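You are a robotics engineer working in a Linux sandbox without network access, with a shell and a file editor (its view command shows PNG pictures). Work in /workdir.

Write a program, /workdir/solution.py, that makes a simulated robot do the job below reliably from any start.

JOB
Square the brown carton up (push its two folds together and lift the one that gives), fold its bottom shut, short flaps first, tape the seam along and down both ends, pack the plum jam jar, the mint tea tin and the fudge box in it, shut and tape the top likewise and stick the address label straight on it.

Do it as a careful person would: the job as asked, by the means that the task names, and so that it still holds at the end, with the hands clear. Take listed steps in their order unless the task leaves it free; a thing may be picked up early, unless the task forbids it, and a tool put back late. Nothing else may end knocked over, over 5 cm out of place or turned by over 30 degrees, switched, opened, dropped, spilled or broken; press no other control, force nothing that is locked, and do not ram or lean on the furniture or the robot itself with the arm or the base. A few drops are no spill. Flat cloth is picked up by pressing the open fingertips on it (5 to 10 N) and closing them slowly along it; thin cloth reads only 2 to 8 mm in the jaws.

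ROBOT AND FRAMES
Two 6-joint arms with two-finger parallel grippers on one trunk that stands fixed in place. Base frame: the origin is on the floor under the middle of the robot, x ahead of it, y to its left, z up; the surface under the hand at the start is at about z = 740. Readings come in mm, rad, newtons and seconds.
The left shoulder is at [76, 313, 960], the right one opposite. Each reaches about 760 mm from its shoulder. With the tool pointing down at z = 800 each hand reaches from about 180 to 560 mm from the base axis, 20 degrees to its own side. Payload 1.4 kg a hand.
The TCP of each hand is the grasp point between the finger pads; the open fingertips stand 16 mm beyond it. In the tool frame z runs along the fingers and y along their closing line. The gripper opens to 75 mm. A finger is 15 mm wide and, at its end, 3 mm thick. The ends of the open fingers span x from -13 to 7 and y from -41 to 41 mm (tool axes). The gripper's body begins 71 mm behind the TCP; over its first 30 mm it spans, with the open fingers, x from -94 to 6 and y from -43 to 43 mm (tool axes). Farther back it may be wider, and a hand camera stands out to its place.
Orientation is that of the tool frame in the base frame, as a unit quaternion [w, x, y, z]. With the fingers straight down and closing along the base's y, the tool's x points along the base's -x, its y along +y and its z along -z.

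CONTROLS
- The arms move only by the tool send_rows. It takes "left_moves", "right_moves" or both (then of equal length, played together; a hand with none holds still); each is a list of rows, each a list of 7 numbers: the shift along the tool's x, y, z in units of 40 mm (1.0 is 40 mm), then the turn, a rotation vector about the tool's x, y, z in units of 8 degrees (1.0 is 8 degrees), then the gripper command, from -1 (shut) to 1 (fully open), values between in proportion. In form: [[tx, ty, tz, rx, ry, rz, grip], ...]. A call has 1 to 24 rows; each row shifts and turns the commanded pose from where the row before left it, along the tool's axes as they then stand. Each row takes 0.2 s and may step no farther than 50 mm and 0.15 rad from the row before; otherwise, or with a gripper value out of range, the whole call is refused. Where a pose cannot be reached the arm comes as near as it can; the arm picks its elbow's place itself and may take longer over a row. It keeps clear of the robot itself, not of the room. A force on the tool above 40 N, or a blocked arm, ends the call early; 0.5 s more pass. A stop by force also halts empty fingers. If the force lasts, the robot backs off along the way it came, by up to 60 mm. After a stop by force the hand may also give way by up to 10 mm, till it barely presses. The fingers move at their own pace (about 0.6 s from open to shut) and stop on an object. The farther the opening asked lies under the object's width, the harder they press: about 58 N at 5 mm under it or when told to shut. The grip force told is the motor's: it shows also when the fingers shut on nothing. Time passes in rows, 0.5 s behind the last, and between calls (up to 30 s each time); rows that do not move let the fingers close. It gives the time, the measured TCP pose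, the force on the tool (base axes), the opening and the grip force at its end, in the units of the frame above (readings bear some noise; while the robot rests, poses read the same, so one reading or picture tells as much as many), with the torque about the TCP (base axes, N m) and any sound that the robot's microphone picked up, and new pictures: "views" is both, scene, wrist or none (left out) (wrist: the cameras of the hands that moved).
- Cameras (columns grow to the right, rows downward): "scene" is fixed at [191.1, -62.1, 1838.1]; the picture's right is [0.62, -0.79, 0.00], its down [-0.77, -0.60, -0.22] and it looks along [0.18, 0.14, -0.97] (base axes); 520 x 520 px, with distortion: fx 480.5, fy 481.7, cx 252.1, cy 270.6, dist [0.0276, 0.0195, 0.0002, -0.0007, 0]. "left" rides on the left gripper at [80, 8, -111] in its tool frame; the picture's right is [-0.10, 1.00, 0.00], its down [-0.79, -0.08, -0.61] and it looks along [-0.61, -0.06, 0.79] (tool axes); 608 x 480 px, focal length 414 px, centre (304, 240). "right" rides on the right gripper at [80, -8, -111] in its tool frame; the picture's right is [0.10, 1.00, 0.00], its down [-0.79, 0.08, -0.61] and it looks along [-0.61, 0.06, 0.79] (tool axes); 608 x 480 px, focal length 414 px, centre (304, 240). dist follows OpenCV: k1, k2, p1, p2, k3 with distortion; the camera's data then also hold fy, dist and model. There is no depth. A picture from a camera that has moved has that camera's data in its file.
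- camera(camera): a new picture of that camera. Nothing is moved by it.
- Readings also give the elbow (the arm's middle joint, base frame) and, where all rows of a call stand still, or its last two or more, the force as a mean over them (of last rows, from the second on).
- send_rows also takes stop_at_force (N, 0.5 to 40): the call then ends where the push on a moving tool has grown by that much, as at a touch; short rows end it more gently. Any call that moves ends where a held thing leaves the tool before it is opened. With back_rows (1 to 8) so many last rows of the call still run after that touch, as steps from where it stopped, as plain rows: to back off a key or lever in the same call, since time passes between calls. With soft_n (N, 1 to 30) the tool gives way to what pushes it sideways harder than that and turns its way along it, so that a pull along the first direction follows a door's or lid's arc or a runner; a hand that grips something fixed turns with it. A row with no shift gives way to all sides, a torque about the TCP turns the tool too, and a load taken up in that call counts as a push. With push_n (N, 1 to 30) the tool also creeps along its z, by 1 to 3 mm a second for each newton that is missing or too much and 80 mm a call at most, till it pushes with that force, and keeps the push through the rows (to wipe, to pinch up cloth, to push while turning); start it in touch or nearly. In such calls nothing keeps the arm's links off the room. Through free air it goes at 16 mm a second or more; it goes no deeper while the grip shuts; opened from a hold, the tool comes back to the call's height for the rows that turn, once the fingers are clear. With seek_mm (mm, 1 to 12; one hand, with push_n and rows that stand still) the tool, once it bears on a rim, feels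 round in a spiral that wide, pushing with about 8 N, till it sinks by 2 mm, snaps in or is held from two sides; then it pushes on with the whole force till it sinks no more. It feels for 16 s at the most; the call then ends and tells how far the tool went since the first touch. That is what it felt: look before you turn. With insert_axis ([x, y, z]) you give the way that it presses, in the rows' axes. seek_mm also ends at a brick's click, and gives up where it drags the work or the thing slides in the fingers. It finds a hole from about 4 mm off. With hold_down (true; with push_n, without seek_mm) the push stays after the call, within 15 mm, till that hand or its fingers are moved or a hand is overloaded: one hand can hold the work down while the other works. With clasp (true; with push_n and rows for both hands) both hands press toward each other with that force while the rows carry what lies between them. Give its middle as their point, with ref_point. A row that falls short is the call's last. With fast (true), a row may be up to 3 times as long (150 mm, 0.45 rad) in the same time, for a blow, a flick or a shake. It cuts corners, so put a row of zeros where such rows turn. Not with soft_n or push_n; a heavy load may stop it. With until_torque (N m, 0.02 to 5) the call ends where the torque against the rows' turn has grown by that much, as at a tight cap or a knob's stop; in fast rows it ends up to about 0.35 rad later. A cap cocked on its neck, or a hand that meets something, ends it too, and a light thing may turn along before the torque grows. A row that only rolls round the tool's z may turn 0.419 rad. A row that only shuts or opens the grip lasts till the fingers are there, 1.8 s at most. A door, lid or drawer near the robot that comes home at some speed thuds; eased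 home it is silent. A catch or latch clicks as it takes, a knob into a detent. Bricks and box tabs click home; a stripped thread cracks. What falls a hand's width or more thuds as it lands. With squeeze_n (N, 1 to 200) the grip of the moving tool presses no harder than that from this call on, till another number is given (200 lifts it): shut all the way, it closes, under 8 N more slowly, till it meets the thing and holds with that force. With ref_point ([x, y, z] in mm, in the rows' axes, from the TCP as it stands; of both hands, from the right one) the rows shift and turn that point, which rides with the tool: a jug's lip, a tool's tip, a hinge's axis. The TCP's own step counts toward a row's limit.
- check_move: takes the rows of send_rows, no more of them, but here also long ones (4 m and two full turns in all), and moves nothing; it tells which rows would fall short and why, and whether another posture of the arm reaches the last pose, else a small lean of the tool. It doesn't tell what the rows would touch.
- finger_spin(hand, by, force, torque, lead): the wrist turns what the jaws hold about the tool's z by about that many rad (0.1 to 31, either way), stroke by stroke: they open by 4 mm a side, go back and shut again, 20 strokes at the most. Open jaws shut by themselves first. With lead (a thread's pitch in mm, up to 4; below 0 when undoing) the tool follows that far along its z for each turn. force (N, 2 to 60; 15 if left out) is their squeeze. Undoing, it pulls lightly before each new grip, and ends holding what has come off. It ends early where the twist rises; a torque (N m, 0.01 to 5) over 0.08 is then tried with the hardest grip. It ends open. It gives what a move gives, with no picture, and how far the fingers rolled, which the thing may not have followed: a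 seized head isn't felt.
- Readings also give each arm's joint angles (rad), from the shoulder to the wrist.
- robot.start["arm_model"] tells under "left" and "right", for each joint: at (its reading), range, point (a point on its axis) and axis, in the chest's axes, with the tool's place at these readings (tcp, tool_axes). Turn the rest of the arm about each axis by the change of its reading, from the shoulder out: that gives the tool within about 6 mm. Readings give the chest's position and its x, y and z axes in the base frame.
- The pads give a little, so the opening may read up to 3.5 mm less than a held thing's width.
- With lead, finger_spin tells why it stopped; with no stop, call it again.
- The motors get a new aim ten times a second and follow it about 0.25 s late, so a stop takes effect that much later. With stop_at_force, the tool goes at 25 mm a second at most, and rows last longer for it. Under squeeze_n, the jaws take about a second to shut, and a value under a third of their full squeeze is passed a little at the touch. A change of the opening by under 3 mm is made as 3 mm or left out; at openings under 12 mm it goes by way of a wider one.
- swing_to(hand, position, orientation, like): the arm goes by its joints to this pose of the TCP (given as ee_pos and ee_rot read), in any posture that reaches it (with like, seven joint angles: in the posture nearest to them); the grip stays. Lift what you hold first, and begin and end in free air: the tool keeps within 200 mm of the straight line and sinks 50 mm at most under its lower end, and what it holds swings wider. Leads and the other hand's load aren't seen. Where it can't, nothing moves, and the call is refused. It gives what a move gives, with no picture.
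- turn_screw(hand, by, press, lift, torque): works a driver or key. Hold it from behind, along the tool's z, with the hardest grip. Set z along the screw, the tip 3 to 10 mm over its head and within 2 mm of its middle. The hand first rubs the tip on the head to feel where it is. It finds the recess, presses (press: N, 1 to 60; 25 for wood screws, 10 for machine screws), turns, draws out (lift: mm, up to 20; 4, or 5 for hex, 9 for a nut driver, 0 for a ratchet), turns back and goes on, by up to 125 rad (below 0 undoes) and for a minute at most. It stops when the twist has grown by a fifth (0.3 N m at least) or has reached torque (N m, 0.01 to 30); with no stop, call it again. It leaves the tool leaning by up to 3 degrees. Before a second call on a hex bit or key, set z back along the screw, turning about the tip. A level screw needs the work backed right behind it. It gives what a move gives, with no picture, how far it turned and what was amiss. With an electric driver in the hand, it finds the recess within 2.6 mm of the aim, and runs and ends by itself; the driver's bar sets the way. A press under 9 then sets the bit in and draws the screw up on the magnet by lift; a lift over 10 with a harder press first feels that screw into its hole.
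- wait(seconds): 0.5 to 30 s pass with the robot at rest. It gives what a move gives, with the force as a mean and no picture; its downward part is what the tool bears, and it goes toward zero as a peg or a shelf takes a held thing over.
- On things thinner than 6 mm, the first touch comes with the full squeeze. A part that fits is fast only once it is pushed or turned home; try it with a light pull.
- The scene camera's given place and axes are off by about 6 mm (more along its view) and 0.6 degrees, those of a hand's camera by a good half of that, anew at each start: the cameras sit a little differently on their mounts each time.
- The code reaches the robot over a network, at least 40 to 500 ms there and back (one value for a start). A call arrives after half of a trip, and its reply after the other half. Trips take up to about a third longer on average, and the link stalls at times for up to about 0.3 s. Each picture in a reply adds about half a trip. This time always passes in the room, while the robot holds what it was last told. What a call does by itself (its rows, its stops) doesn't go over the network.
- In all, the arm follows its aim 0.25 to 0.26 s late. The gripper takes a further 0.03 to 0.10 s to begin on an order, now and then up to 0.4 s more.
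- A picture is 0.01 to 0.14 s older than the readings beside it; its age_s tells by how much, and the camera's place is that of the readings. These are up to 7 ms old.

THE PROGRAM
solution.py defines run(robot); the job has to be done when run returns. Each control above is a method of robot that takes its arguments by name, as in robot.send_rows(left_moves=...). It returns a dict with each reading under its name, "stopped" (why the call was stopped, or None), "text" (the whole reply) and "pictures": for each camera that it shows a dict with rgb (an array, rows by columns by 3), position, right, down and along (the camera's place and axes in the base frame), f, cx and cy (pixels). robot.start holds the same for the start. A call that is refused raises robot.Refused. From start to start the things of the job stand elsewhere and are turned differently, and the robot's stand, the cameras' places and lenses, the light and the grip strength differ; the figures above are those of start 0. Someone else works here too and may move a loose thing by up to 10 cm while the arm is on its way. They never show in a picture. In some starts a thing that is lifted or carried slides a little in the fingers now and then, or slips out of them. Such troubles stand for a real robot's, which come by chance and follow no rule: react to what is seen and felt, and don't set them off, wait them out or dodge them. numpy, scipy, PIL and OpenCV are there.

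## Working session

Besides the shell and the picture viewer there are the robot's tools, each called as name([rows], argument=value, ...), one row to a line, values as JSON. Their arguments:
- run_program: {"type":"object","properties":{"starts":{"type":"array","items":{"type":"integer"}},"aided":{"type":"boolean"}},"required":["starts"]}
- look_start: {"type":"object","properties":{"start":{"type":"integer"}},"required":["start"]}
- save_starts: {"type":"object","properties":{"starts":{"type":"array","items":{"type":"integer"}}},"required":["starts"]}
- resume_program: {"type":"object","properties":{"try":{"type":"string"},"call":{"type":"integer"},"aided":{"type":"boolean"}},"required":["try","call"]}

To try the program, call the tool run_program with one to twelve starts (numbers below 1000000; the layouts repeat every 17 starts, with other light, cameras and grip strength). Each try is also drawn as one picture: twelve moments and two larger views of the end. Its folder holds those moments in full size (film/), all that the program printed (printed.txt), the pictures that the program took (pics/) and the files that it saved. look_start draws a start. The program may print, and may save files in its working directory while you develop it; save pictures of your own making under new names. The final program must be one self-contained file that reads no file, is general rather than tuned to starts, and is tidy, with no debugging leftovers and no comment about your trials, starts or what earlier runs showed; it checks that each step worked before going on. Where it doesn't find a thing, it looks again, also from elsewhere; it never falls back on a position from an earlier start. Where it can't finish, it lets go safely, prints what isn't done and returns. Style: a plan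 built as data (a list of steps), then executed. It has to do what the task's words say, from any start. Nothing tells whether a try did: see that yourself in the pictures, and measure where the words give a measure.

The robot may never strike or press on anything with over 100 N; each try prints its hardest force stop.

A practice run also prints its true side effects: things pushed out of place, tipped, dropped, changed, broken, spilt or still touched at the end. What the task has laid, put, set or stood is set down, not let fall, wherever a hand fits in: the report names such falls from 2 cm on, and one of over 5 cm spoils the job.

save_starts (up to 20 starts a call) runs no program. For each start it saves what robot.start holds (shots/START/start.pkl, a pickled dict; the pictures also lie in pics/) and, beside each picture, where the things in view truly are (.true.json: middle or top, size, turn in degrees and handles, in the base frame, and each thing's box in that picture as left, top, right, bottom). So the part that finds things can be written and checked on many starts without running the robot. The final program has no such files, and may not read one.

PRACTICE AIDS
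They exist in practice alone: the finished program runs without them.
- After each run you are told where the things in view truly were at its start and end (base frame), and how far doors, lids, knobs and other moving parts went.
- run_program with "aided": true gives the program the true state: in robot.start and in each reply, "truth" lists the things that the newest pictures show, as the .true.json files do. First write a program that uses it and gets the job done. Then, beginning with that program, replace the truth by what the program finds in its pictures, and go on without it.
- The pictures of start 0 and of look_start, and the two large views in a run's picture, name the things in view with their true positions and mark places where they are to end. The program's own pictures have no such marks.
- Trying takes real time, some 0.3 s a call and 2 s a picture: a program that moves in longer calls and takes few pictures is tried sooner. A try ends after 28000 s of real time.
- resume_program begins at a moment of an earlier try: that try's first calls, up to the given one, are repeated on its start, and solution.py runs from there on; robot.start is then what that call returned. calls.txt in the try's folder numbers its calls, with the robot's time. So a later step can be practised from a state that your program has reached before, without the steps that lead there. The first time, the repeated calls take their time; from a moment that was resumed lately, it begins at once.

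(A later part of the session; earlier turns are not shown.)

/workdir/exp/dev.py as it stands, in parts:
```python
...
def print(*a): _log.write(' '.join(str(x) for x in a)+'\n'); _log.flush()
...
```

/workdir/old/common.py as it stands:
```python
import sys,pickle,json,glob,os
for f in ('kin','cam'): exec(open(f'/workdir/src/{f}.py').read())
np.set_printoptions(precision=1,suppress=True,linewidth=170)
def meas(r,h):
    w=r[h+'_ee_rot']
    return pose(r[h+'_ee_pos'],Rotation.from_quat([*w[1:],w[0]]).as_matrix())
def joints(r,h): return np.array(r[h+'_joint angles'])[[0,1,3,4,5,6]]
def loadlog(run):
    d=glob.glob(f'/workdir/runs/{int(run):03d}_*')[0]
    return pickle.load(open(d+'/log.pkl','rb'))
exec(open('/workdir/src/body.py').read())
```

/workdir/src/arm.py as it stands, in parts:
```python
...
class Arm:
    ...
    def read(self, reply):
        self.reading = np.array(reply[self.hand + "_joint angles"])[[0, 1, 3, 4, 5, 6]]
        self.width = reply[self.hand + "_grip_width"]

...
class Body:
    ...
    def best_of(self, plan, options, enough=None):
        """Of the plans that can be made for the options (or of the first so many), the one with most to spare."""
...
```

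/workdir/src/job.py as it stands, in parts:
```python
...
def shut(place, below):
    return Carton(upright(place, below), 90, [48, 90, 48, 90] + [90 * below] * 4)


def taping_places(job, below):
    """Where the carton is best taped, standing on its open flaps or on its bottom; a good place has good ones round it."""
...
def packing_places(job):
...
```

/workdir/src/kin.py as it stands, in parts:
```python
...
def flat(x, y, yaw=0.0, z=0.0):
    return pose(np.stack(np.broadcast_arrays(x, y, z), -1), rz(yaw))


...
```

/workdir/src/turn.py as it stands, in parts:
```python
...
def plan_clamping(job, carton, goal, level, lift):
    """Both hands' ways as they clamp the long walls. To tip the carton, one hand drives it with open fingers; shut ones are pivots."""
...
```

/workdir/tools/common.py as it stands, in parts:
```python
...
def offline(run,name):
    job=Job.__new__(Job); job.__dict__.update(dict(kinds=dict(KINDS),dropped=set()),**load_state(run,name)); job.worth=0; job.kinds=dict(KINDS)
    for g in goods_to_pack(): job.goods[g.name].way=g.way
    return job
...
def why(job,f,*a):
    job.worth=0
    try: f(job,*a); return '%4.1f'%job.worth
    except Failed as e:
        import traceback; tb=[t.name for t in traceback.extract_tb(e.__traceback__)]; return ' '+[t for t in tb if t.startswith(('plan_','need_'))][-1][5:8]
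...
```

```bash
cd /workdir && cat src/tape.py src/gun.py; sed -n '/^-- 24/,$p' runs/100_start202/out.txt | cut -c1-150 | head -32
```

```text
# ---------------------------------------------------------------- taping

# The roller's way: along the seam, over it, the handle's slope, and the push along the seam and upward.
# It goes round the corners through the air, where under pressure the soft arm would throw it off;
# the strip breaks if more than 30 mm round a corner are left out.
UP_FIRST_END = np.array([(-151, -44, 78, 0, 0), (-136, -44, 78, 0, 0), (-128, -43, 78, 6.7, 0), (-128, -14, 78, 6.7, 0.7),
                         (-136, -10, 78, 0.3, 0.5)])
ONTO_TOP = np.array([(-138, 15, 78, 0, 0.5), (-108, 15, 78, 0.7, 0.3), (-106, 11, 78, 1, 0), (-104, 11, 78, 1.2, -6.2),
                     (-64, 11, 78, 1, -6.2)])
ALONG_TOP = np.array([(5, 11, 60, 0.8, -6), (70, 12, 42, 0.8, -6)])
OFF_TOP = np.array([(86, 12, 34, 0.8, -5), (107, 12, 34, 0.6, -3), (108, 14, 34, 0.5, 0), (135, 16, 34, 0.5, 0),
                    (135, -11, 34, 0, -0.7), (122, -11, 34, 0, -0.7)])
DOWN_LAST_END = np.array([(122, -13, 34, -5.6, -1.2), (122, -46, 34, -5.6, -1.8)])
PRESSED_ROLLER, LEAVING_LEVEL = 10.0, -14.0
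CUT = np.array([(122, -49, 46, -5.6, -1.5), (122, -51, 60, -5.6, -1.5), (125, -51, 60, 0, -0.5), (145, -48, 60, 0, 0)])


def seam_of(carton):
    """The frame on the shut flaps whose x runs along the seam, the way the tape is drawn: towards the robot."""
    T = carton.T @ pose((HALF_DEPTH[0] + BOARD) * Z)
    return T if T[:2, 0] @ (T[:2, 3] - arm_base("right")[:2] * (1, 0.5)) < 0 else T @ turned(rz(180))


def gun_way(job, seam, keys):
    """The right hand's poses for a stretch of the roller's way, and the aims that give its push."""
    poses = gun_at(seam, *keys.T[:3]) @ inv(job.gun_in_hand)
    pushes = keys[:, 3:] @ seam[:3, (0, 2)].T
    return poses, loaded("right", poses, pushes, apply(job.gun_in_hand, ROLLER))


def gun_bulk(job, seam, *stretches):
    poses = np.vstack(gun_way(job, seam, np.vstack(stretches)))
    return body("right", ik("right", poses), 22, placed(job.gun_in_hand, GUN_BALLS)).reshape(-1, 4)


def plan_hold_shut(job, carton):
    """The left hand's way down onto both long flaps, a fingertip on each."""
    seam = seam_of(carton)
    along, lean, tilt, side = grid(range(30, 81, 10), range(-40, 61, 10), (-8, 0, 8), (0, 180))
    R = seam[:3, :3] @ rx(tilt) @ ry(lean) @ rz(side) @ FINGERS_DOWN
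    gap_middle = np.mean([apply(inv(seam) @ F, FLAP * Z)[1] for F in carton.frames()[[4, 6]]]) * seam[:3, 1]
    paths = shifted(touch_at(apply(seam, along[:, None] * X), Z, R)[:, None], np.outer((110, 62, 0), Z) + np.outer((1, 1, 0), gap_middle))
    cost = abs(tilt) / 16 + np.maximum(give("left", paths[:, 2], Z) - 4, 0) / 3 + along / 150
    return job.best("left", paths, 66, cost, want=25, other=gun_bulk(job, seam, UP_FIRST_END[:3:2], ONTO_TOP[::4]), but=("carton",),
                    push=np.outer((0, 0, 1), -3 * seam[:3, 0] - 13 * Z))


def plan_steadying(job, carton):
    """The left hand's way down onto the taped top, behind the gun."""
    seam = seam_of(carton)
    along, n = grid(range(-80, 21, 20), np.flatnonzero(LEAN <= 60))
    R = ATTITUDES[n.astype(int)]
    paths = shifted(touch_at(apply(seam, along[:, None] * X), Z, R)[:, None], np.outer((45, 0), Z))
    cost = np.maximum(give("left", paths[:, 1], Z) - 5, 0) / 2 + along / 300 + 0.3
    return job.best("left", paths, 0, cost, want=25, also=[folded(carton, {0: 90, 2: 90}).shapes()] * 2, but=("carton",),
                    other=gun_bulk(job, seam, ALONG_TOP[1:], OFF_TOP[3:4], DOWN_LAST_END[1:], CUT[1:2]), push=np.outer((0, 1), 1.5 * seam[:3, 0] - 13 * Z))


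def plan_gun_run(job, carton):
    poses, aims = gun_way(job, seam_of(carton), np.vstack([UP_FIRST_END, ONTO_TOP, ALONG_TOP, OFF_TOP, DOWN_LAST_END, CUT]))
    job.best("right", poses[None], 22, want=25, but=("arm", "carton", "gun"), load=placed(job.gun_in_hand, GUN_BALLS))
    job.best("right", aims[None], 22, but=("arm", *job.things), want=1e-3, load=NOTHING)


def plan_taping(job, carton):
    plan_gun_run(job, carton)
    return plan_hold_shut(job, carton), plan_steadying(job, carton)


def tape_seam(job):
    """Run the gun up one end, along the seam and down the other end, while the left hand holds the carton."""
    seam, job.strip_laid = seam_of(job.carton), False
    start = gun_way(job, seam, UP_FIRST_END)[0][0]
    job.travel("right", shifted(start, -30 * seam[:3, 0]))
    job.ease(right=shifted(start, -12 * seam[:3, 0]))
    job.arms["right"].weigh()
    see_gun_in_hand(job)
    hold, steady = plan_taping(job, job.carton)

    def roll(keys, higher=0.0):
        job.sounds = []
        job.move(step=7, turn=4, hold=1, right=gun_way(job, shifted(seam, higher * Z), keys)[1])
        return job.sounds[:]

    def roller():
        return apply(inv(seam) @ job.arms["right"].pose @ job.gun_in_hand, ROLLER)

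    def brace(T, push):
        job.move(step=6, left=loaded("left", T, push * seam[:3, 0] - 13 * Z))

    job.travel("left", hold[0], 72)
    job.ease(left=hold[1])
    job.move(step=7, hold=1, opening=30, ramp=True, left=loaded("left", hold[2], -2 * seam[:3, 0] - 12 * Z))
    job.ease(right=gun_way(job, seam, UP_FIRST_END)[0][0])
    held = job.arms["left"].pose
    brace(held, -3)
    sounds = [roll(UP_FIRST_END[:-1])]
    if "rip" not in sounds[0]:
        roll(UP_FIRST_END[-3::-1])
        job.move(step=10, left=[held, hold[0]])
        raise Failed("the tape does not take")
    print("     roller",roller(),apply(inv(seam),job.arms["left"].tip))
    sounds[0] += roll(UP_FIRST_END[-2:], np.clip(LEAVING_LEVEL - roller()[2], 0, 15))
    brace(held, 0)
    sounds.append(roll(ONTO_TOP))
    job.move(step=10, left=shifted(held, 50 * Z))
    job.expect(folded(job.carton, dict.fromkeys(range(4), 90)))
    job.park("left")
    sounds.append(roll(ALONG_TOP))
    higher = np.clip(roller()[2] - PRESSED_ROLLER, -8, 8)
    job.travel("left", steady[0], 0)
    job.move(step=8, left=steady[1])
    brace(steady[1], 1.5)
    sounds.append(roll(np.vstack([OFF_TOP, DOWN_LAST_END[:1]]), higher))
    sounds.append(roll(DOWN_LAST_END[1:], higher))
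    roll(CUT, higher)
    job.move(step=10, left=[loaded("left", steady[1], -3 * Z), steady[0]])
    if any("snap" in heard for heard in sounds) or not all("rip" in sounds[k] for k in (0, 2, 4)):
        raise Failed("the strip did not run in one piece")
    job.strip_laid = True

# ---------------------------------------------------------------- the tape gun

# The gun's frame: origin in the handle's middle, x towards the roll, y to its upper side, z up as it lies.
ROLL, ROLLER = vec(130, 25, 0), vec(235, -34, 0)
GUN_LEVEL = TABLE + 29
GUN_WEIGHT, GUN_MIDDLE = 4.0, vec(110, 0, -5)
GUN_BALLS = np.array([(x, 0, 0, 14) for x in range(-48, 60, 20)]
                     + [(*(ROLL + p), 15) for z in (-14, 14) for p in circle(40, z, 10)]
                     + [(*(ROLLER + (x, y, z)), 12) for x, y in ((0, 0), (-10, 14), (-37, 8), (-65, 10)) for z in (-17, 17)])
TAPING_GRASP = pose((38, 0, -6), down(0, 10, 180))
GUN_GRIPPED = 33 * X
GUN_AS_TAKEN = inv(TAPING_GRASP) @ pose((5, 0, 4.5))  # the pads draw the handle in a little


def lying_gun(place):
    return flat(*place, GUN_LEVEL)


def pick_and_place(starts, ends, lift):
    """Hand poses for moving a thing: before the grasp, at it, lifted, over the goal, at it, and withdrawn."""
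    return np.stack([starts @ pose(-60 * Z), starts, shifted(starts, lift * Z), shifted(ends, lift * Z), ends,
                     ends @ pose(-60 * Z)], -3)


def plan_gun_shift(job, start, goal):
    A, B = lying_gun(start), lying_gun(goal)
    room = clearance(np.array([placed(blend(A, B, s), GUN_BALLS) for s in np.linspace(0, 1, 6)]), job.shapes(("gun", "table")))
    if room[1:].min() < min(room[0], 12) or room[-1] < 12:
        raise Failed("no room for the tape gun")
    job.need_table(*apply(B, [ROLL + 30 * X, ROLL - 50 * Y, ROLL - 50 * X, ROLLER]))
    lean, tilt = grid(range(-20, 51, 10), (0, 3, 6))
    spots = np.outer(np.minimum(1.2 * lean - 2, 22), X) - 4 * Z  # upright fingers have to keep farther from the roll
    grasps, cost = np.r_[pose(spots, rx(tilt) @ down(0, lean)), [TAPING_GRASP]], np.r_[np.maximum(20 - lean, 0) / 40 + tilt / 6, 1.5]
    return job.best("right", pick_and_place(A @ grasps, B @ grasps, 14), 55, cost, but=("gun", "arm"), touching=("table",))


def plan_gun_grasp(job, place):
    T = lying_gun(place) @ TAPING_GRASP
    return job.best("right", np.array([[T @ pose(-60 * Z), T, shifted(T, 110 * Z)]]), 55, but=("gun", "arm"), touching=("table",))


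def gun_spots(home):
    """Places near the gun's own where it may be taken the other way round, as taping needs."""
    spots = home + grid(range(-60, 141, 20), range(-120, 61, 20), range(20, 91, 10)).T
    reach = margin(ik("right", lying_gun(spots.T) @ TAPING_GRASP))
    return spots[np.argsort(norm((spots - home) * (1, 1, 2)) / 400 - np.minimum(reach, 0.3) / 0.15)][:300]


def plan_gun_way(job, start, goals, purpose):
    """The places by which the gun gets to a goal that serves the purpose; it may have to be grasped anew on the way."""
    def plan(*way):
        for here, there in zip((start, *way), way):
            plan_gun_shift(job, here, there)
        purpose(job, way[-1])
        return way

    with contextlib.suppress(Failed):
        return job.best_of(plan, goals[:, None], 6)
    goal = job.best_place(goals, lambda goal: (purpose(job, goal), plan_gun_shift(job, goal, goal)), 3)
    stops = start + nearest(grid(range(-200, 201, 40), range(-200, 201, 40), range(-90, 91, 30)).T, wrap(goal - start, vec(9e3, 9e3, 360)) / 2)
    return job.best_of(plan, ((stop, goal) for stop in stops[:300]), 4)


def take_handle(job, above, T):
    if job.gun_home is None:
        job.gun_home = job.places["gun"]
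    job.ease(right=T)
    job.grasp("right", 15, 27, "gun", above)
    job.arms["right"].weight = GUN_WEIGHT, apply(inv(T) @ lying_gun(job.places["gun"]), GUN_MIDDLE)


def leave_handle(job, T, place):
    job.move(step=8, hold=1, right=T)
    job.release("right", 55, T @ pose(-60 * Z))
    job.put("gun", place)


def shift_gun(job, goal):
    path = approach(job, "right", "gun", 55, lambda: plan_gun_shift(job, job.places["gun"], goal))
    take_handle(job, *path[:2])
    job.move(step=12, turn=5, right=path[2:4])
    leave_handle(job, path[4], goal)


def put_gun_back(job):
    def near_home(job, place):
        job.worth -= norm(place - job.gun_home) / 30

    find(job, "gun")
    if not gun_is_home(job):
        homes = nearest(job.gun_home + grid((0, 12, 22, -12), (0, -12, -22, 12), (0,)).T, job.gun_home)
        for place in plan_gun_way(job, job.places["gun"], homes, near_home):
            shift_gun(job, place)


def gun_is_home(job):
    off = inv(lying_gun(job.gun_home)) @ lying_gun(job.places["gun"])
    return abs(bearing(off[:, 0])) < 15 and max(norm(apply(off, p) - p) for p in (0 * X, GUN_MIDDLE)) < 38


def take_gun(job):
    find(job, "gun")
    if not can(plan_gun_grasp, job, job.places["gun"]):
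        spots = gun_spots(job.places["gun"] if job.gun_home is None else job.gun_home)
        for place in plan_gun_way(job, job.places["gun"], spots, plan_gun_grasp):
            shift_gun(job, place)
    path = approach(job, "right", "gun", 55, lambda: plan_gun_grasp(job, job.places["gun"]))
    take_handle(job, *path[:2])
    job.gun_in_hand = GUN_AS_TAKEN
    job.arms["right"].load = placed(job.gun_in_hand, GUN_BALLS)
    job.move(step=15, hold=1, right=path[2])
    job.arms["right"].weigh()


def put_gun_down(job):
    T = lying_gun(job.places["gun"]) @ pose(4.5 * Z) @ inv(job.gun_in_hand)
    job.travel("right", shifted(T, 70 * Z))
    job.ease(right=shifted(T, 12 * Z))
    leave_handle(job, T, job.places["gun"])
    job.gun_in_hand = GUN_AS_TAKEN


def gun_at(seam, x, z, steep):
    """The gun with its roller at x along the seam and z over it, and its handle raised by steep."""
    R = ry(-np.asarray(steep, float)) @ np.column_stack([-X, Z, Y])
    return seam @ pose(np.stack(np.broadcast_arrays(x, 0, z), -1) - R @ ROLLER, R)
-- 24 fold the top's first long flap
     568 [425 94 794] y0 sh93 [48 87 0 90]
== mark 25 call 568 t 1368.5 real 2304
-- 25 fold the top's second long flap
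     591 [429 85 794] y5 sh93 [53 87 44 90]
== mark 26 call 591 t 1426.7 real 2392
-- 26 bring the top within the tape gun's reach
-- 27 tape the top
trouble as I tape the top: the right arm cannot reach
     623 [428 85 794] y5 sh93 [52 87 44 90]
-- 27 tape the top
     629 locate gun True [ 207.9 -489.4   21. ] err [-5.1 -0.4  1. ]
trouble as I tape the top: the right arm cannot reach
     655 [429 85 794] y5 sh93 [53 88 44 89]
-- 27 tape the top
     661 locate gun True [ 201.6 -489.3   20.9] err [-5.4 -0.3  0.9]
trouble as I tape the top: the right arm cannot reach
     688 [429 85 794] y5 sh93 [53 87 44 89]
-- 27 tape the top
     695 locate gun True [ 196.2 -489.8   20.6] err [-5.8  0.2  0.6]
     698 see_near gun True [ 197.3 -489.6   19.7] err [-4.7  0.4 -0.3]
trouble as I tape the top: the right arm cannot reach
     722 [429 85 794] y5 sh93 [53 87 44 90]
-- 27 tape the top
     729 locate gun True [ 195.5 -490.3   19.7] err [-4.5 -0.3  0.7]
trouble as I tape the top: the right arm cannot reach
     756 [428 86 794] y5 sh93 [53 87 44 90]
-- 27 tape the top
     763 locate gun True [ 189.6 -492.2   19.8] err [-5.4 -0.2  0.8]
trouble as I tape the top: the right arm cannot reach
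     789 [428 86 794] y5 sh93 [53 87 45 89]
-- 27 tape the top
```

```bash
cd /workdir && grep -E '^-- |^ +[0-9]+ \[' runs/100_start202/out.txt | sed -n '/^-- 13/,/^-- 26/p' | cut -c1-70 | paste - - | tr -s ' '; cat > /tmp/a.py <<'E'
exec(open('tools/common.py').read())
job=offline('100_202','27')
print(why(job,plan_taping,job.carton),why(job,plan_gun_run,job.carton))
P=taping_places(job,True); print(P[:6],[why(job,plan_taping,shut(p,True)) for p in P[:6]])
try: print(why(job,lambda j:j.best_of(lambda goal, level: plan_clamping(job, job.carton, goal, level, 0),[(flat(*place), level) for place in P for level in (34, 20)], 2)))
except Exception as e: print(e)
E
python3 /tmp/a.py; grep -n "tape_seam" runs/100_start202/trace.txt | tail -22 | head -8 | cut -c1-120
```

```text
-- 13 tape the bottom	 334 [442 48 866] y-9 sh88 [90 89 89 89]
-- 14 lay the tape gun down	-- 15 turn the carton on its end
 363 [368 17 856] y-2 sh90 [90 90 90 89] | err 4 3° sh3 fl[0 0 0 0	-- 16 turn the carton open end up
 381 [423 94 794] y0 sh92 [1 0 0 2]	-- 17 spread flaps that lean in
-- 18 pack the fudge box	 420 [422 94 794] y0 sh92 [1 0 0 2]
-- 19 pack the plum jam jar	 458 [422 94 794] y0 sh92 [1 0 0 2]
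-- 20 pack the mint tea tin	 496 [422 93 794] y0 sh92 [1 0 0 2]
-- 21 fold the top's near short flap	 512 [422 94 794] y1 sh92 [ 0 0 0 52]
-- 22 crease the top's near short flap	 529 [425 94 794] y1 sh92 [ 1 0 0 88]
-- 23 fold the top's far short flap	 545 [425 94 794] y1 sh92 [ 0 54 0 88]
-- 24 fold the top's first long flap	 568 [425 94 794] y0 sh93 [48 87 0 90]
-- 25 fold the top's second long flap	 591 [429 85 794] y5 sh93 [53 87 44 90]
-- 26 bring the top within the tape gun's reach	
210:293 tape_seam:1861 t753 r [ 610.7 49.8 1077.5] F[-0.4 -0.7 0.5] w22
211:294 tape_seam:1861 t755 r [ 605.1 47.8 1069.3] F[-0.3 -0.2 -0. ] w22
212:295 tape_seam:1861 t756 r [ 598.9 48.9 1075.4] F[0.2 0.1 0. ] w22
217:302 tape_seam:1878 t771 l [ 366. 66.9 1009.2] F[-0.3 0.1 0.4] w72
218:303 tape_seam:1878 t773 l [365.3 67.7 996.5] F[ 0. -0. -0.2] w72
219:304 tape_seam:1878 t774 l [366.5 67.6 987.2] F[ 0.4 -0.2 -0.8] w72
220:305 tape_seam:1879 t778 l [358.5 67.5 919.6] F[ 3.4 -0.7 -12.9] w30
221:306 tape_seam:1880 t780 r [ 593. 50. 1073.] F[-0.1 -0.2 -0. ] w22Traceback (most recent call last):
  File "/tmp/a.py", line 2, in <module>
    job=offline('100_202','27')
  File "<string>", line 22, in offline
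  File "<string>", line 17, in load_state
FileNotFoundError: [Errno 2] No such file or directory: '/workdir/runs/100_start202/state_27.pkl'
```

```bash
cd /workdir && ls runs/100_start202/*.pkl | tr '\n' ' ' | sed 's/runs.100_start202.//g'; cat > /tmp/a.py <<'E'
exec(open('tools/common.py').read())
job=offline('100_202','26')
print(why(job,plan_taping,job.carton),why(job,plan_gun_run,job.carton))
P=taping_places(job,True); print(P[:6],[why(job,plan_taping,shut(p,True)) for p in P[:6]])
try: print(why(job,lambda j:j.best_of(lambda goal, level: plan_clamping(job, job.carton, goal, level, 0),[(flat(*place), level) for place in P for level in (34, 20)], 2)))
except Exception as e: print(e)
print(job.places)
print(packing_places(job))
E
python3 /tmp/a.py; grep -A3 "tape_seam:1880" runs/100_start202/trace.txt | tail -8 | cut -c1-120
```

```text
log.pkl state_1.pkl state_10.pkl state_11.pkl state_12.pkl state_14.pkl state_15.pkl state_16.pkl state_17.pkl state_19.pkl state_2.pkl state_20.pkl state_21.pkl state_22.pkl state_23.pkl state_24.pkl state_25.pkl state_26.pkl state_3.pkl state_4.pkl state_5.pkl state_6.pkl state_7.pkl state_8.pkl state_9.pkl -1.7 -1.3
[[425.  95.  -2.]
 [425.  95.  -8.]
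 [425.  45. -20.]
 [425.  70. -14.]
 [425.  70.  -8.]
 [425.  20. -20.]] ['-0.8', '-0.7', '-0.6', '-0.7', '-0.8', '-0.7']
-0.6
{'table': array([508.2, -32.5,  -0.8]), 'leaflet': array([672.2,  18.7,  -7.9]), 'tray': array([370.1, 376.7, -59.2]), 'feeder': array([ 346.1, -255.8,   -6.6]), 'gun': array([ 214.3, -489.9,   21.3]), 'carton': array([348.9, 108.2, -18.2]), 'fudge box': array([338.5, 359.4, -56.9]), 'plum jam jar': array([382., 451.,   0.]), 'mint tea tin': array([439.8, 359.7,   0. ])}
[]
306 tape_seam:1880 t780 r [ 593. 50. 1073.] F[-0.1 -0.2 -0. ] w22
307 tape_seam:1880 t781 r [ 589.6 49.3 1073.5] F[ 0.2 0.3 -0. ] w22
308 tape_seam:1880 t782 r [ 587.9 50.4 1074.7] F[-0.2 -0. 0. ] w22
309 brace:1875 t783 l [358.8 67.9 920.2] F[ 2.5 -0.6 -13. ] w30
310 roll:1868 t788 r [ 558.9 51.7 1099.9] F[-11.1 -2.2 -2.9] w22
311 roll:1868 t791 r [ 570. 51.3 1121. ] F[-0.1 0.7 -0.1] w22
```

```bash
cd /workdir && for d in runs/100_*; do echo $d $(grep -A1 -E '^-- (15|16) ' $d/out.txt | grep -E '^ +[0-9]+ \[' | cut -c1-32); done; awk '$1>=600 && $1<=617' runs/100_start202/trace.txt | cut -c1-120; grep -B1 -A6 "clamp_and_carry" runs/100_start202/trace.txt | sed -n 4,9p | cut -c1-170
```

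```text
runs/100_start190 347 [477 41 854] y1 sh90 [8 366 [439 69 794] y-13 sh91
runs/100_start191 432 [478 32 855] y-20 sh89 450 [438 43 794] y-13 sh91
runs/100_start193 386 [478 40 856] y-10 sh91 404 [456 69 794] y-13 sh92
runs/100_start194 382 [481 37 856] y-9 sh90 [ 400 [459 41 794] y-15 sh92
runs/100_start196 364 [479 39 854] y-0 sh90 [ 382 [443 69 794] y-13 sh90
runs/100_start197
runs/100_start199 364 [481 37 855] y-10 sh91 382 [456 68 794] y-14 sh93
runs/100_start201
runs/100_start202 363 [368 17 856] y-2 sh90 [ 381 [423 94 794] y0 sh92 [1
runs/100_start203 364 [477 44 854] y4 sh91 [8 383 [438 48 794] y-12 sh92
601 take_handle:1384 t1454 r [ 251.5 -473.9 780.9] F[-0.2 -0.2 0.3] w55
602 take_handle:1384 t1455 r [ 254.2 -472. 762.8] F[-0.7 0. 1. ] w55
603 take_handle:1384 t1456 r [ 256.9 -471. 749.1] F[-0.1 -0.1 0.3] w55
604 can:30 t1458 r [ 256.6 -471.7 748.9] F[0. 0. 0.1] w22
605 take_gun:1428 t1460 r [ 260.1 -474.2 860.6] F[-0.9 0. 1.5] w22
606 travel:707 t1462 r [ 256.6 -479.9 822.9] F[ 0.4 0.4 -2.2] w22
607 put_gun_down:1435 t1463 r [ 254.4 -476.1 795.5] F[ 0.4 0.3 -1.9] w22
608 put_gun_down:1435 t1465 r [ 254. -474.4 777.6] F[ 0.5 -0.1 -1.6] w22
609 put_gun_down:1435 t1466 r [ 252.8 -474.7 761.2] F[ 0.4 0.2 -1.7] w22
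610 leave_handle:1390 t1467 r [ 253.2 -474.1 749.7] F[ 0.2 0.1 -1.2] w22
611 release:658 t1469 r [ 252.2 -473.1 749. ] F[-0.1 -0. -0.1] w22
612 release:659 t1471 r [ 252.6 -474.8 749.6] F[ 0.5 0.3 -1.7] w55
613 release:660 t1472 r [ 240.8 -475.7 804.8] F[-0.7 -0.5 3.6] w55
614 swing:676 t1473 r [ 242.2 -478. 806.8] F[-0.3 -0.2 1.7] w55
615 travel:707 t1479 r [ 276.3 -398. 957.9] F[ 0.4 -0.2 1.5] w0
616 travel:707 t1483 r [ 299.8 -344.7 1075. ] F[-0.7 0.2 2.3] w0
350 clamp_and_carry:1537 t915 l [463.1 138. 845.3] F[-0.9 0.7 -0.7] w50 r [421.4 -34.3 846.4] F[-0.1 -0.1 0.2] w0
351 clamp_and_carry:1541 t917 l [456.6 128.2 843.3] F[-1.1 -5.1 0.1] w50 r [420.6 -27. 846.6] F[0.7 5.5 0.4] w0
352 clamp_and_carry:1542 t923 l [461.6 97.3 883.5] F[-0. -6.6 -3.1] w50 r [452. -57.5 878.9] F[-0. 7.1 -2.2] w0
353 clamp_and_carry:1542 t924 l [460.7 95.5 871.5] F[-0.4 -6. -4.1] w50 r [453.1 -58.3 865.2] F[ 0.3 7. -2.6] w0
354 clamp_and_carry:1543 t927 l [458.5 135.7 851.4] F[-0. 0.4 0.1] w50 r [449.3 -95.4 852. ] F[-0.2 -0.1 -0.7] w0
355 travel:707 t930 l [ 318.5 350.5 1076.9] F[-2.2 0.2 2.7] w0
```

```bash
cd /workdir && cat src/label.py; awk '$1>=706 && $1<=750' runs/100_start196/trace.txt | cut -c1-100; grep -n "feeder" src/find.py | head; sed -n '/^-- 30/,$p' runs/100_start196/out.txt | cut -c1-120
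```

```text
# ---------------------------------------------------------------- the address label

# The label's frame: origin in the middle of the edge that overhangs the feeder, x along the label.
LABEL, LABEL_LEVEL, LABEL_ASIDE = vec(114, 76), TABLE + 75, 24.0
LABEL_PINCH, LABEL_DROOP = 15.0, 12.0
LABEL_BALLS = np.array([(x, 0, z, 14) for x in (-28, 22) for z in (35, 65, 100)], float)


def plan_peeling(job, side):
    dip = np.arange(25.0, 56, 5)
    spots = np.array([(-35, 0, 24), (LABEL_PINCH, 0, 3), (LABEL_PINCH, 0, 40), (LABEL_PINCH + 10, 0, 125)])
    paths = flat(*job.places["feeder"], LABEL_LEVEL) @ tip_at(spots, down(0, 90 - dip, side)[:, None])
    return job.best("right", paths, 34, abs(dip - 30) / 25, but=("arm", "label"), touching=("feeder",))


def plan_laying(job, carton, side):
    """The label's far edge touches first and sticks; then the fingers swing down round it."""
    def plan(aside):
        far = seam_of(carton) @ flat(-LABEL[0] / 2, aside, 180)
        dip = np.arange(30.0, 46, 5)
        slopes = np.outer(dip + LABEL_DROOP, (1, 1, 0.7, 0.45, 0.25, 0.12, 0.12, 0.12))
        spots = (LABEL[0] - LABEL_PINCH) * np.stack([-cos(slopes), 0 * slopes, sin(slopes)], -1)
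        spots += [45 * Z, 8 * Z, *np.zeros((4, 3)), (-22, 0, 3), (-50, 0, 25)]
        paths = far @ tip_at(spots, down(0, 90 - dip, side)[:, None])
        return far, job.best("right", paths, 10, abs(dip - 35) / 30, want=8, but=("arm", "label"), touching=("carton",), load=NOTHING)

    return job.best_of(plan, zip((LABEL_ASIDE, -LABEL_ASIDE)))


def peel_label(job):
    def plan(side):
        plan_laying(job, job.carton, side)
        plan_peeling(job, side)
        return side

    find(job, "feeder")
    side = job.best_of(plan, zip((90, -90)))
    path = approach(job, "right", "feeder", 34, lambda: plan_peeling(job, side))
    job.ease(right=path[1])
    job.grasp("right", -1, 3, "label", path[0])
    job.move(step=8, hold=1, right=path[2:])
    job.arms["right"].load, job.label_side = LABEL_BALLS, side


def lay_label(job):
    far, path = plan_laying(job, job.carton, job.label_side)
    job.travel("right", path[0])
    job.ease(right=path[1])
    job.move(step=6, hold=1, right=path[2:6])
    job.release("right", 10, *path[6:])
    job.label = far @ pose(-LABEL[0] * X)


def press_label(job):
    """Dab the label down from end to end; rubbing would drag the carton along."""
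    def plan(hand):
        yaw, lean = grid(range(0, 360, 180), range(-50, 51, 10))
        spots = apply(job.label, np.outer(np.linspace(LABEL[0] - 9, 9, 6), X))
        R = job.label[:3, :3] @ ry(lean) @ rz(yaw) @ FINGERS_DOWN
        paths = touch_at(spots, Z, R[:, None])
        return hand, job.best(hand, paths, 40, give(hand, paths[:, 0], Z) / 10, but=("arm",), touching=("carton",))

    hand, dabs = job.best_of(plan, zip(HANDS))
    job.park(OTHER[hand])
    job.travel(hand, shifted(dabs[0], 40 * Z), 40)
    way = [P for T in dabs for P in (shifted(T, 14 * Z), T, *[loaded(hand, T, -7 * Z)] * 3, T, shifted(T, 14 * Z))]
    job.move(step=12, **{hand: way + [shifted(dabs[-1], 50 * Z)]})
707 travel:707 t1600 r [ 363.8 -300.9 978.1] F[ 0.3 0.1 -0.3] w75
710 travel:707 t1604 r [ 331.4 -263.3 842.7] F[ 2.5 -0.5 -2.9] w34
712 peel_label:2122 t1606 r [ 353.2 -264.5 828.8] F[-4.8 1.4 5.9] w34
713 peel_label:2122 t1607 r [ 368.8 -262.3 824. ] F[-1.1 0.2 1.3] w34
714 peel_label:2122 t1608 r [ 380.4 -261.6 818. ] F[ 2. -0.7 -2.8] w34
715 can:30 t1609 r [ 396.1 -257.8 837.8] F[ 6.9 -2. -10.3] w0
716 release:658 t1610 r [ 395.9 -257.9 837.9] F[ 0.1 -0. -0.1] w0
717 release:659 t1612 r [ 387. -261.5 831.2] F[ 1.4 0.1 -0.1] w34
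718 release:660 t1613 r [ 317.5 -267. 833.6] F[ 5.5 -1.1 -3.9] w34
719 swing:676 t1614 r [ 326.1 -264.5 836.2] F[ 0.1 -0. 0.6] w34
720 travel:707 t1618 r [ 352.4 -226.2 977.3] F[-0. 0.1 0.3] w75
722 travel:707 t1622 r [ 362.7 -298.9 977.7] F[ 0.3 -0.2 -0.3] w75
725 travel:707 t1625 r [ 338.7 -262.1 842. ] F[ 0.8 -0.2 -0.8] w34
727 peel_label:2122 t1627 r [ 362. -260.6 830.1] F[-0.5 -0. 0.5] w34
728 peel_label:2122 t1628 r [ 377.8 -259.9 823. ] F[ 0.2 -0.1 -0.4] w34
729 peel_label:2122 t1629 r [ 391. -260. 818.8] F[-0.4 0.1 0.3] w34
730 can:30 t1630 r [ 400.3 -259.7 836.2] F[ 7. -1.6 -10.1] w0
731 release:658 t1632 r [ 400.2 -259.3 836. ] F[-0. -0.1 0.1] w0
732 release:659 t1633 r [ 401.8 -259.1 837.2] F[-0.4 -0. 0.1] w34
733 release:660 t1634 r [ 340.2 -260.3 840. ] F[-0.6 0.2 1.3] w34
734 swing:676 t1635 r [ 340. -260.1 839.2] F[-0.7 0.1 1.5] w34
735 travel:707 t1639 r [ 361.9 -224.4 978.5] F[ 0.1 0.2 -0.5] w75
737 travel:707 t1642 r [ 373.5 -297.8 977.7] F[0.1 0.1 0. ] w75
740 travel:707 t1646 r [ 340.6 -261.4 839.4] F[-1.8 0.3 1.8] w34
742 peel_label:2122 t1648 r [ 364.3 -258.9 829.9] F[ 1.9 -0.7 -2.5] w34
743 peel_label:2122 t1649 r [ 379.1 -260.8 823.2] F[-0. 0.1 -0.3] w34
744 peel_label:2122 t1650 r [ 394.5 -259.6 819.8] F[-0.4 0.2 0.4] w34
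745 can:30 t1651 r [ 400.4 -259.6 834.1] F[ 4.4 -0.9 -5.8] w0
746 peel_label:2124 t1655 r [ 401.2 -261.8 941.1] F[-1.3 0.4 1.8] w0
747 travel:707 t1658 r [422.6 42.5 971.2] F[0.8 0.4 0.4] w0
748 lay_label:2131 t1659 r [422.7 42.3 951.5] F[ 0.4 -0. -0.1] w0
749 lay_label:2131 t1661 r [423.3 41.6 937.8] F[-0.5 -0.4 0.3] w0
750 lay_label:2131 t1662 r [423.3 42.7 927.9] F[-0. -0.2 -0.1] w0
121:    "feeder": Kind(range(-75, 46, 5), blot(WHITE, LABEL_OUTLINE, 1.35) + [(SLATE, rectangle(120, 120, 75) + 84 * X, 1)],
-- 30 stick the label on
  STOP 715 stopped in row 2 (right hand): the force on the tool passed its limit at 42 N (the readings are from after th
trouble as I stick the label on: the fingers missed the label
-- 30 stick the label on
  STOP 730 stopped in row 2 (right hand): the force on the tool passed its limit at 40 N (the readings are from after th
trouble as I stick the label on: the fingers missed the label
-- 30 stick the label on
== mark 31 call 761 t 1697.1 real 2725
-- 31 take the hands away
     769 [441 71 794] y-15 sh90 [90 90 90 89]
== mark 32 call 769 t 1706.8 real 2737
DONE
```

```bash
cd /workdir && for d in runs/100_* runs/099_*; do echo ${d#*/} $(grep -B1 -A1 "can:" $d/trace.txt | grep -B2 "peel_label" | tail -3 | head -2| cut -d' ' -f4- ); done | cut -c1-150; grep -A7 '"feeder": Kind' src/find.py | cut -c1-200; grep -n "LABEL_OUTLINE =" -B1 -A3 src/find.py
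```

```text
100_start190 r [ 489.5 -311.9 818.6] F[-0.5 0.3 0.3] w34 r [ 492.8 -311.6 826. ] F[ 2.2 -0.5 -2.8] w0
100_start191 r [ 424.2 -271.7 818.9] F[-1.4 0.1 1.9] w34 r [ 441.4 -267.6 835.4] F[ 2.3 -0.3 -4.7] w0
100_start193 r [ 493.2 -203.7 821. ] F[ 0.4 0. -0.3] w34 r [ 498.4 -201.1 826.9] F[-0.6 -0.1 -1.1] w0
100_start194 r [ 512.2 -258.4 819.8] F[ 0. -0.1 -0.5] w34 r [ 517.2 -256.7 830. ] F[ 1.4 -0.5 -2.1] w0
100_start196 r [ 394.5 -259.6 819.8] F[-0.4 0.2 0.4] w34 r [ 400.4 -259.6 834.1] F[ 4.4 -0.9 -5.8] w0
100_start197
100_start199 r [ 478.5 -253.3 818.6] F[-0.8 0.2 0.4] w34 r [ 483.3 -251.2 826.6] F[ 1.5 -0.3 -2. ] w0
100_start201
100_start202
100_start203 r [ 417.6 -377.5 819.6] F[ 1.2 -0.2 -1.4] w34 r [ 433. -379.8 837.6] F[ 3. -1.1 -6. ] w0
099_start170 r [ 468.9 -341.7 816.5] F[ 0.1 -0.1 -0.4] w34 r [ 474.8 -341.9 826.8] F[ 0.2 -0.1 -1.5] w0
099_start171 r [ 434.7 -323.8 818.8] F[-2. 0.4 2.2] w34 r [ 443.4 -323.4 836.2] F[ 10.1 -1.7 -10.9] w0
099_start173 r [ 488.2 -311. 819.8] F[-0.7 0. 0.2] w34 r [ 491.5 -311.6 827.2] F[ 1.3 -0.4 -2.7] w0
099_start174 r [ 424.6 -276. 817.6] F[-1.7 0.1 2.4] w34 r [ 442.8 -272.9 836.1] F[ 0.3 -0.4 -2.3] w0
099_start176 r [ 489.1 -202.8 819.6] F[-0.4 -0.1 -0.4] w34 r [ 493.3 -201.8 828.6] F[ 1.2 -0.3 -2.8] w0
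099_start177 r [ 512.8 -258.4 818.4] F[ 1.1 -0.3 -0.6] w34 r [ 517.8 -257.5 826.6] F[-0.3 -0.2 -1.4] w0
099_start178 r [ 493.9 -279. 820.3] F[ 1. -0.3 -0.7] w34 r [ 499.5 -278.8 826.8] F[ 0.3 -0.1 -1.4] w0
099_start179 r [ 380.3 -261.1 818.2] F[ 0.4 -0.2 -0.8] w34 r [ 391.3 -261. 836.3] F[ 6.6 -1.5 -9.7] w0
099_start180 r [ 439.8 -313.2 818.7] F[ 0.4 -0.1 -0.4] w34 r [ 455. -311.6 834.4] F[-1.2 0.1 -2. ] w0
099_start182
099_start184
099_start185
    "feeder": Kind(range(-75, 46, 5), blot(WHITE, LABEL_OUTLINE, 1.35) + [(SLATE, rectangle(120, 120, 75) + 84 * X, 1)],
                   [loop(LABEL_OUTLINE)], [(pose((83, 0, 37)), (118, 120, 74))]),
    "gun": Kind(range(-90, 135, 5), [(BLUE, HANDLE, 0.6), (BLUE, HUB, 0.6), (BLUE, TAPE_ROLL, -0.3), (ORANGE, TAPE_ROLL, 0.4)],
                [loop(HANDLE), loop(HUB), loop(TAPE_ROLL), loop(circle(12, 54, 10) + ROLLER)]),
    "carton": Kind(range(-75, 46, 3), blot(BROWN, FLAT_CARTON, 1.25), [loop(FLAT_CARTON)]),
    FUDGE: Kind(range(-90, 90, 6), blot(YELLOW, rectangle(100, 45, 43)), [cuboid(100, 45, 0, 40)], [(pose(20 * Z), (100, 45, 40))]),
    JAR: round_kind(GOLD, ((24.5, 68), (24.5, 57), (27, 1)), ((27, 0, 50), (24.5, 56, 68))),
    TIN: round_kind(MINT, ((25.5, 70), (25.5, 57), (25.5, 53), (25.5, 0)), ((25.5, 0, 70),)),
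112-HANDLE, HUB, TAPE_ROLL = rectangle(128, 23, 42) + 5 * X, circle(37.6, 54) + ROLL, circle(54.5, 54, 26) + ROLL
113:LABEL_OUTLINE = rectangle(*LABEL, 75) + LABEL[0] / 2 * X
114-FLAT_CARTON = rectangle(2 * FLAP_END, LONG + SHORT + 2 * BOARD, 10) - SHORT / 2 * Y
115-KINDS = {
116-    "table": Kind(range(-60, 31, 3), [(GREEN, TABLE_OUTLINE, 5), (GREEN, TABLE_OUTLINE * vec(1.2, 1.15, 1), -4)], [loop(TABLE_OUTLINE)[[0, 1, 4]]]),
```

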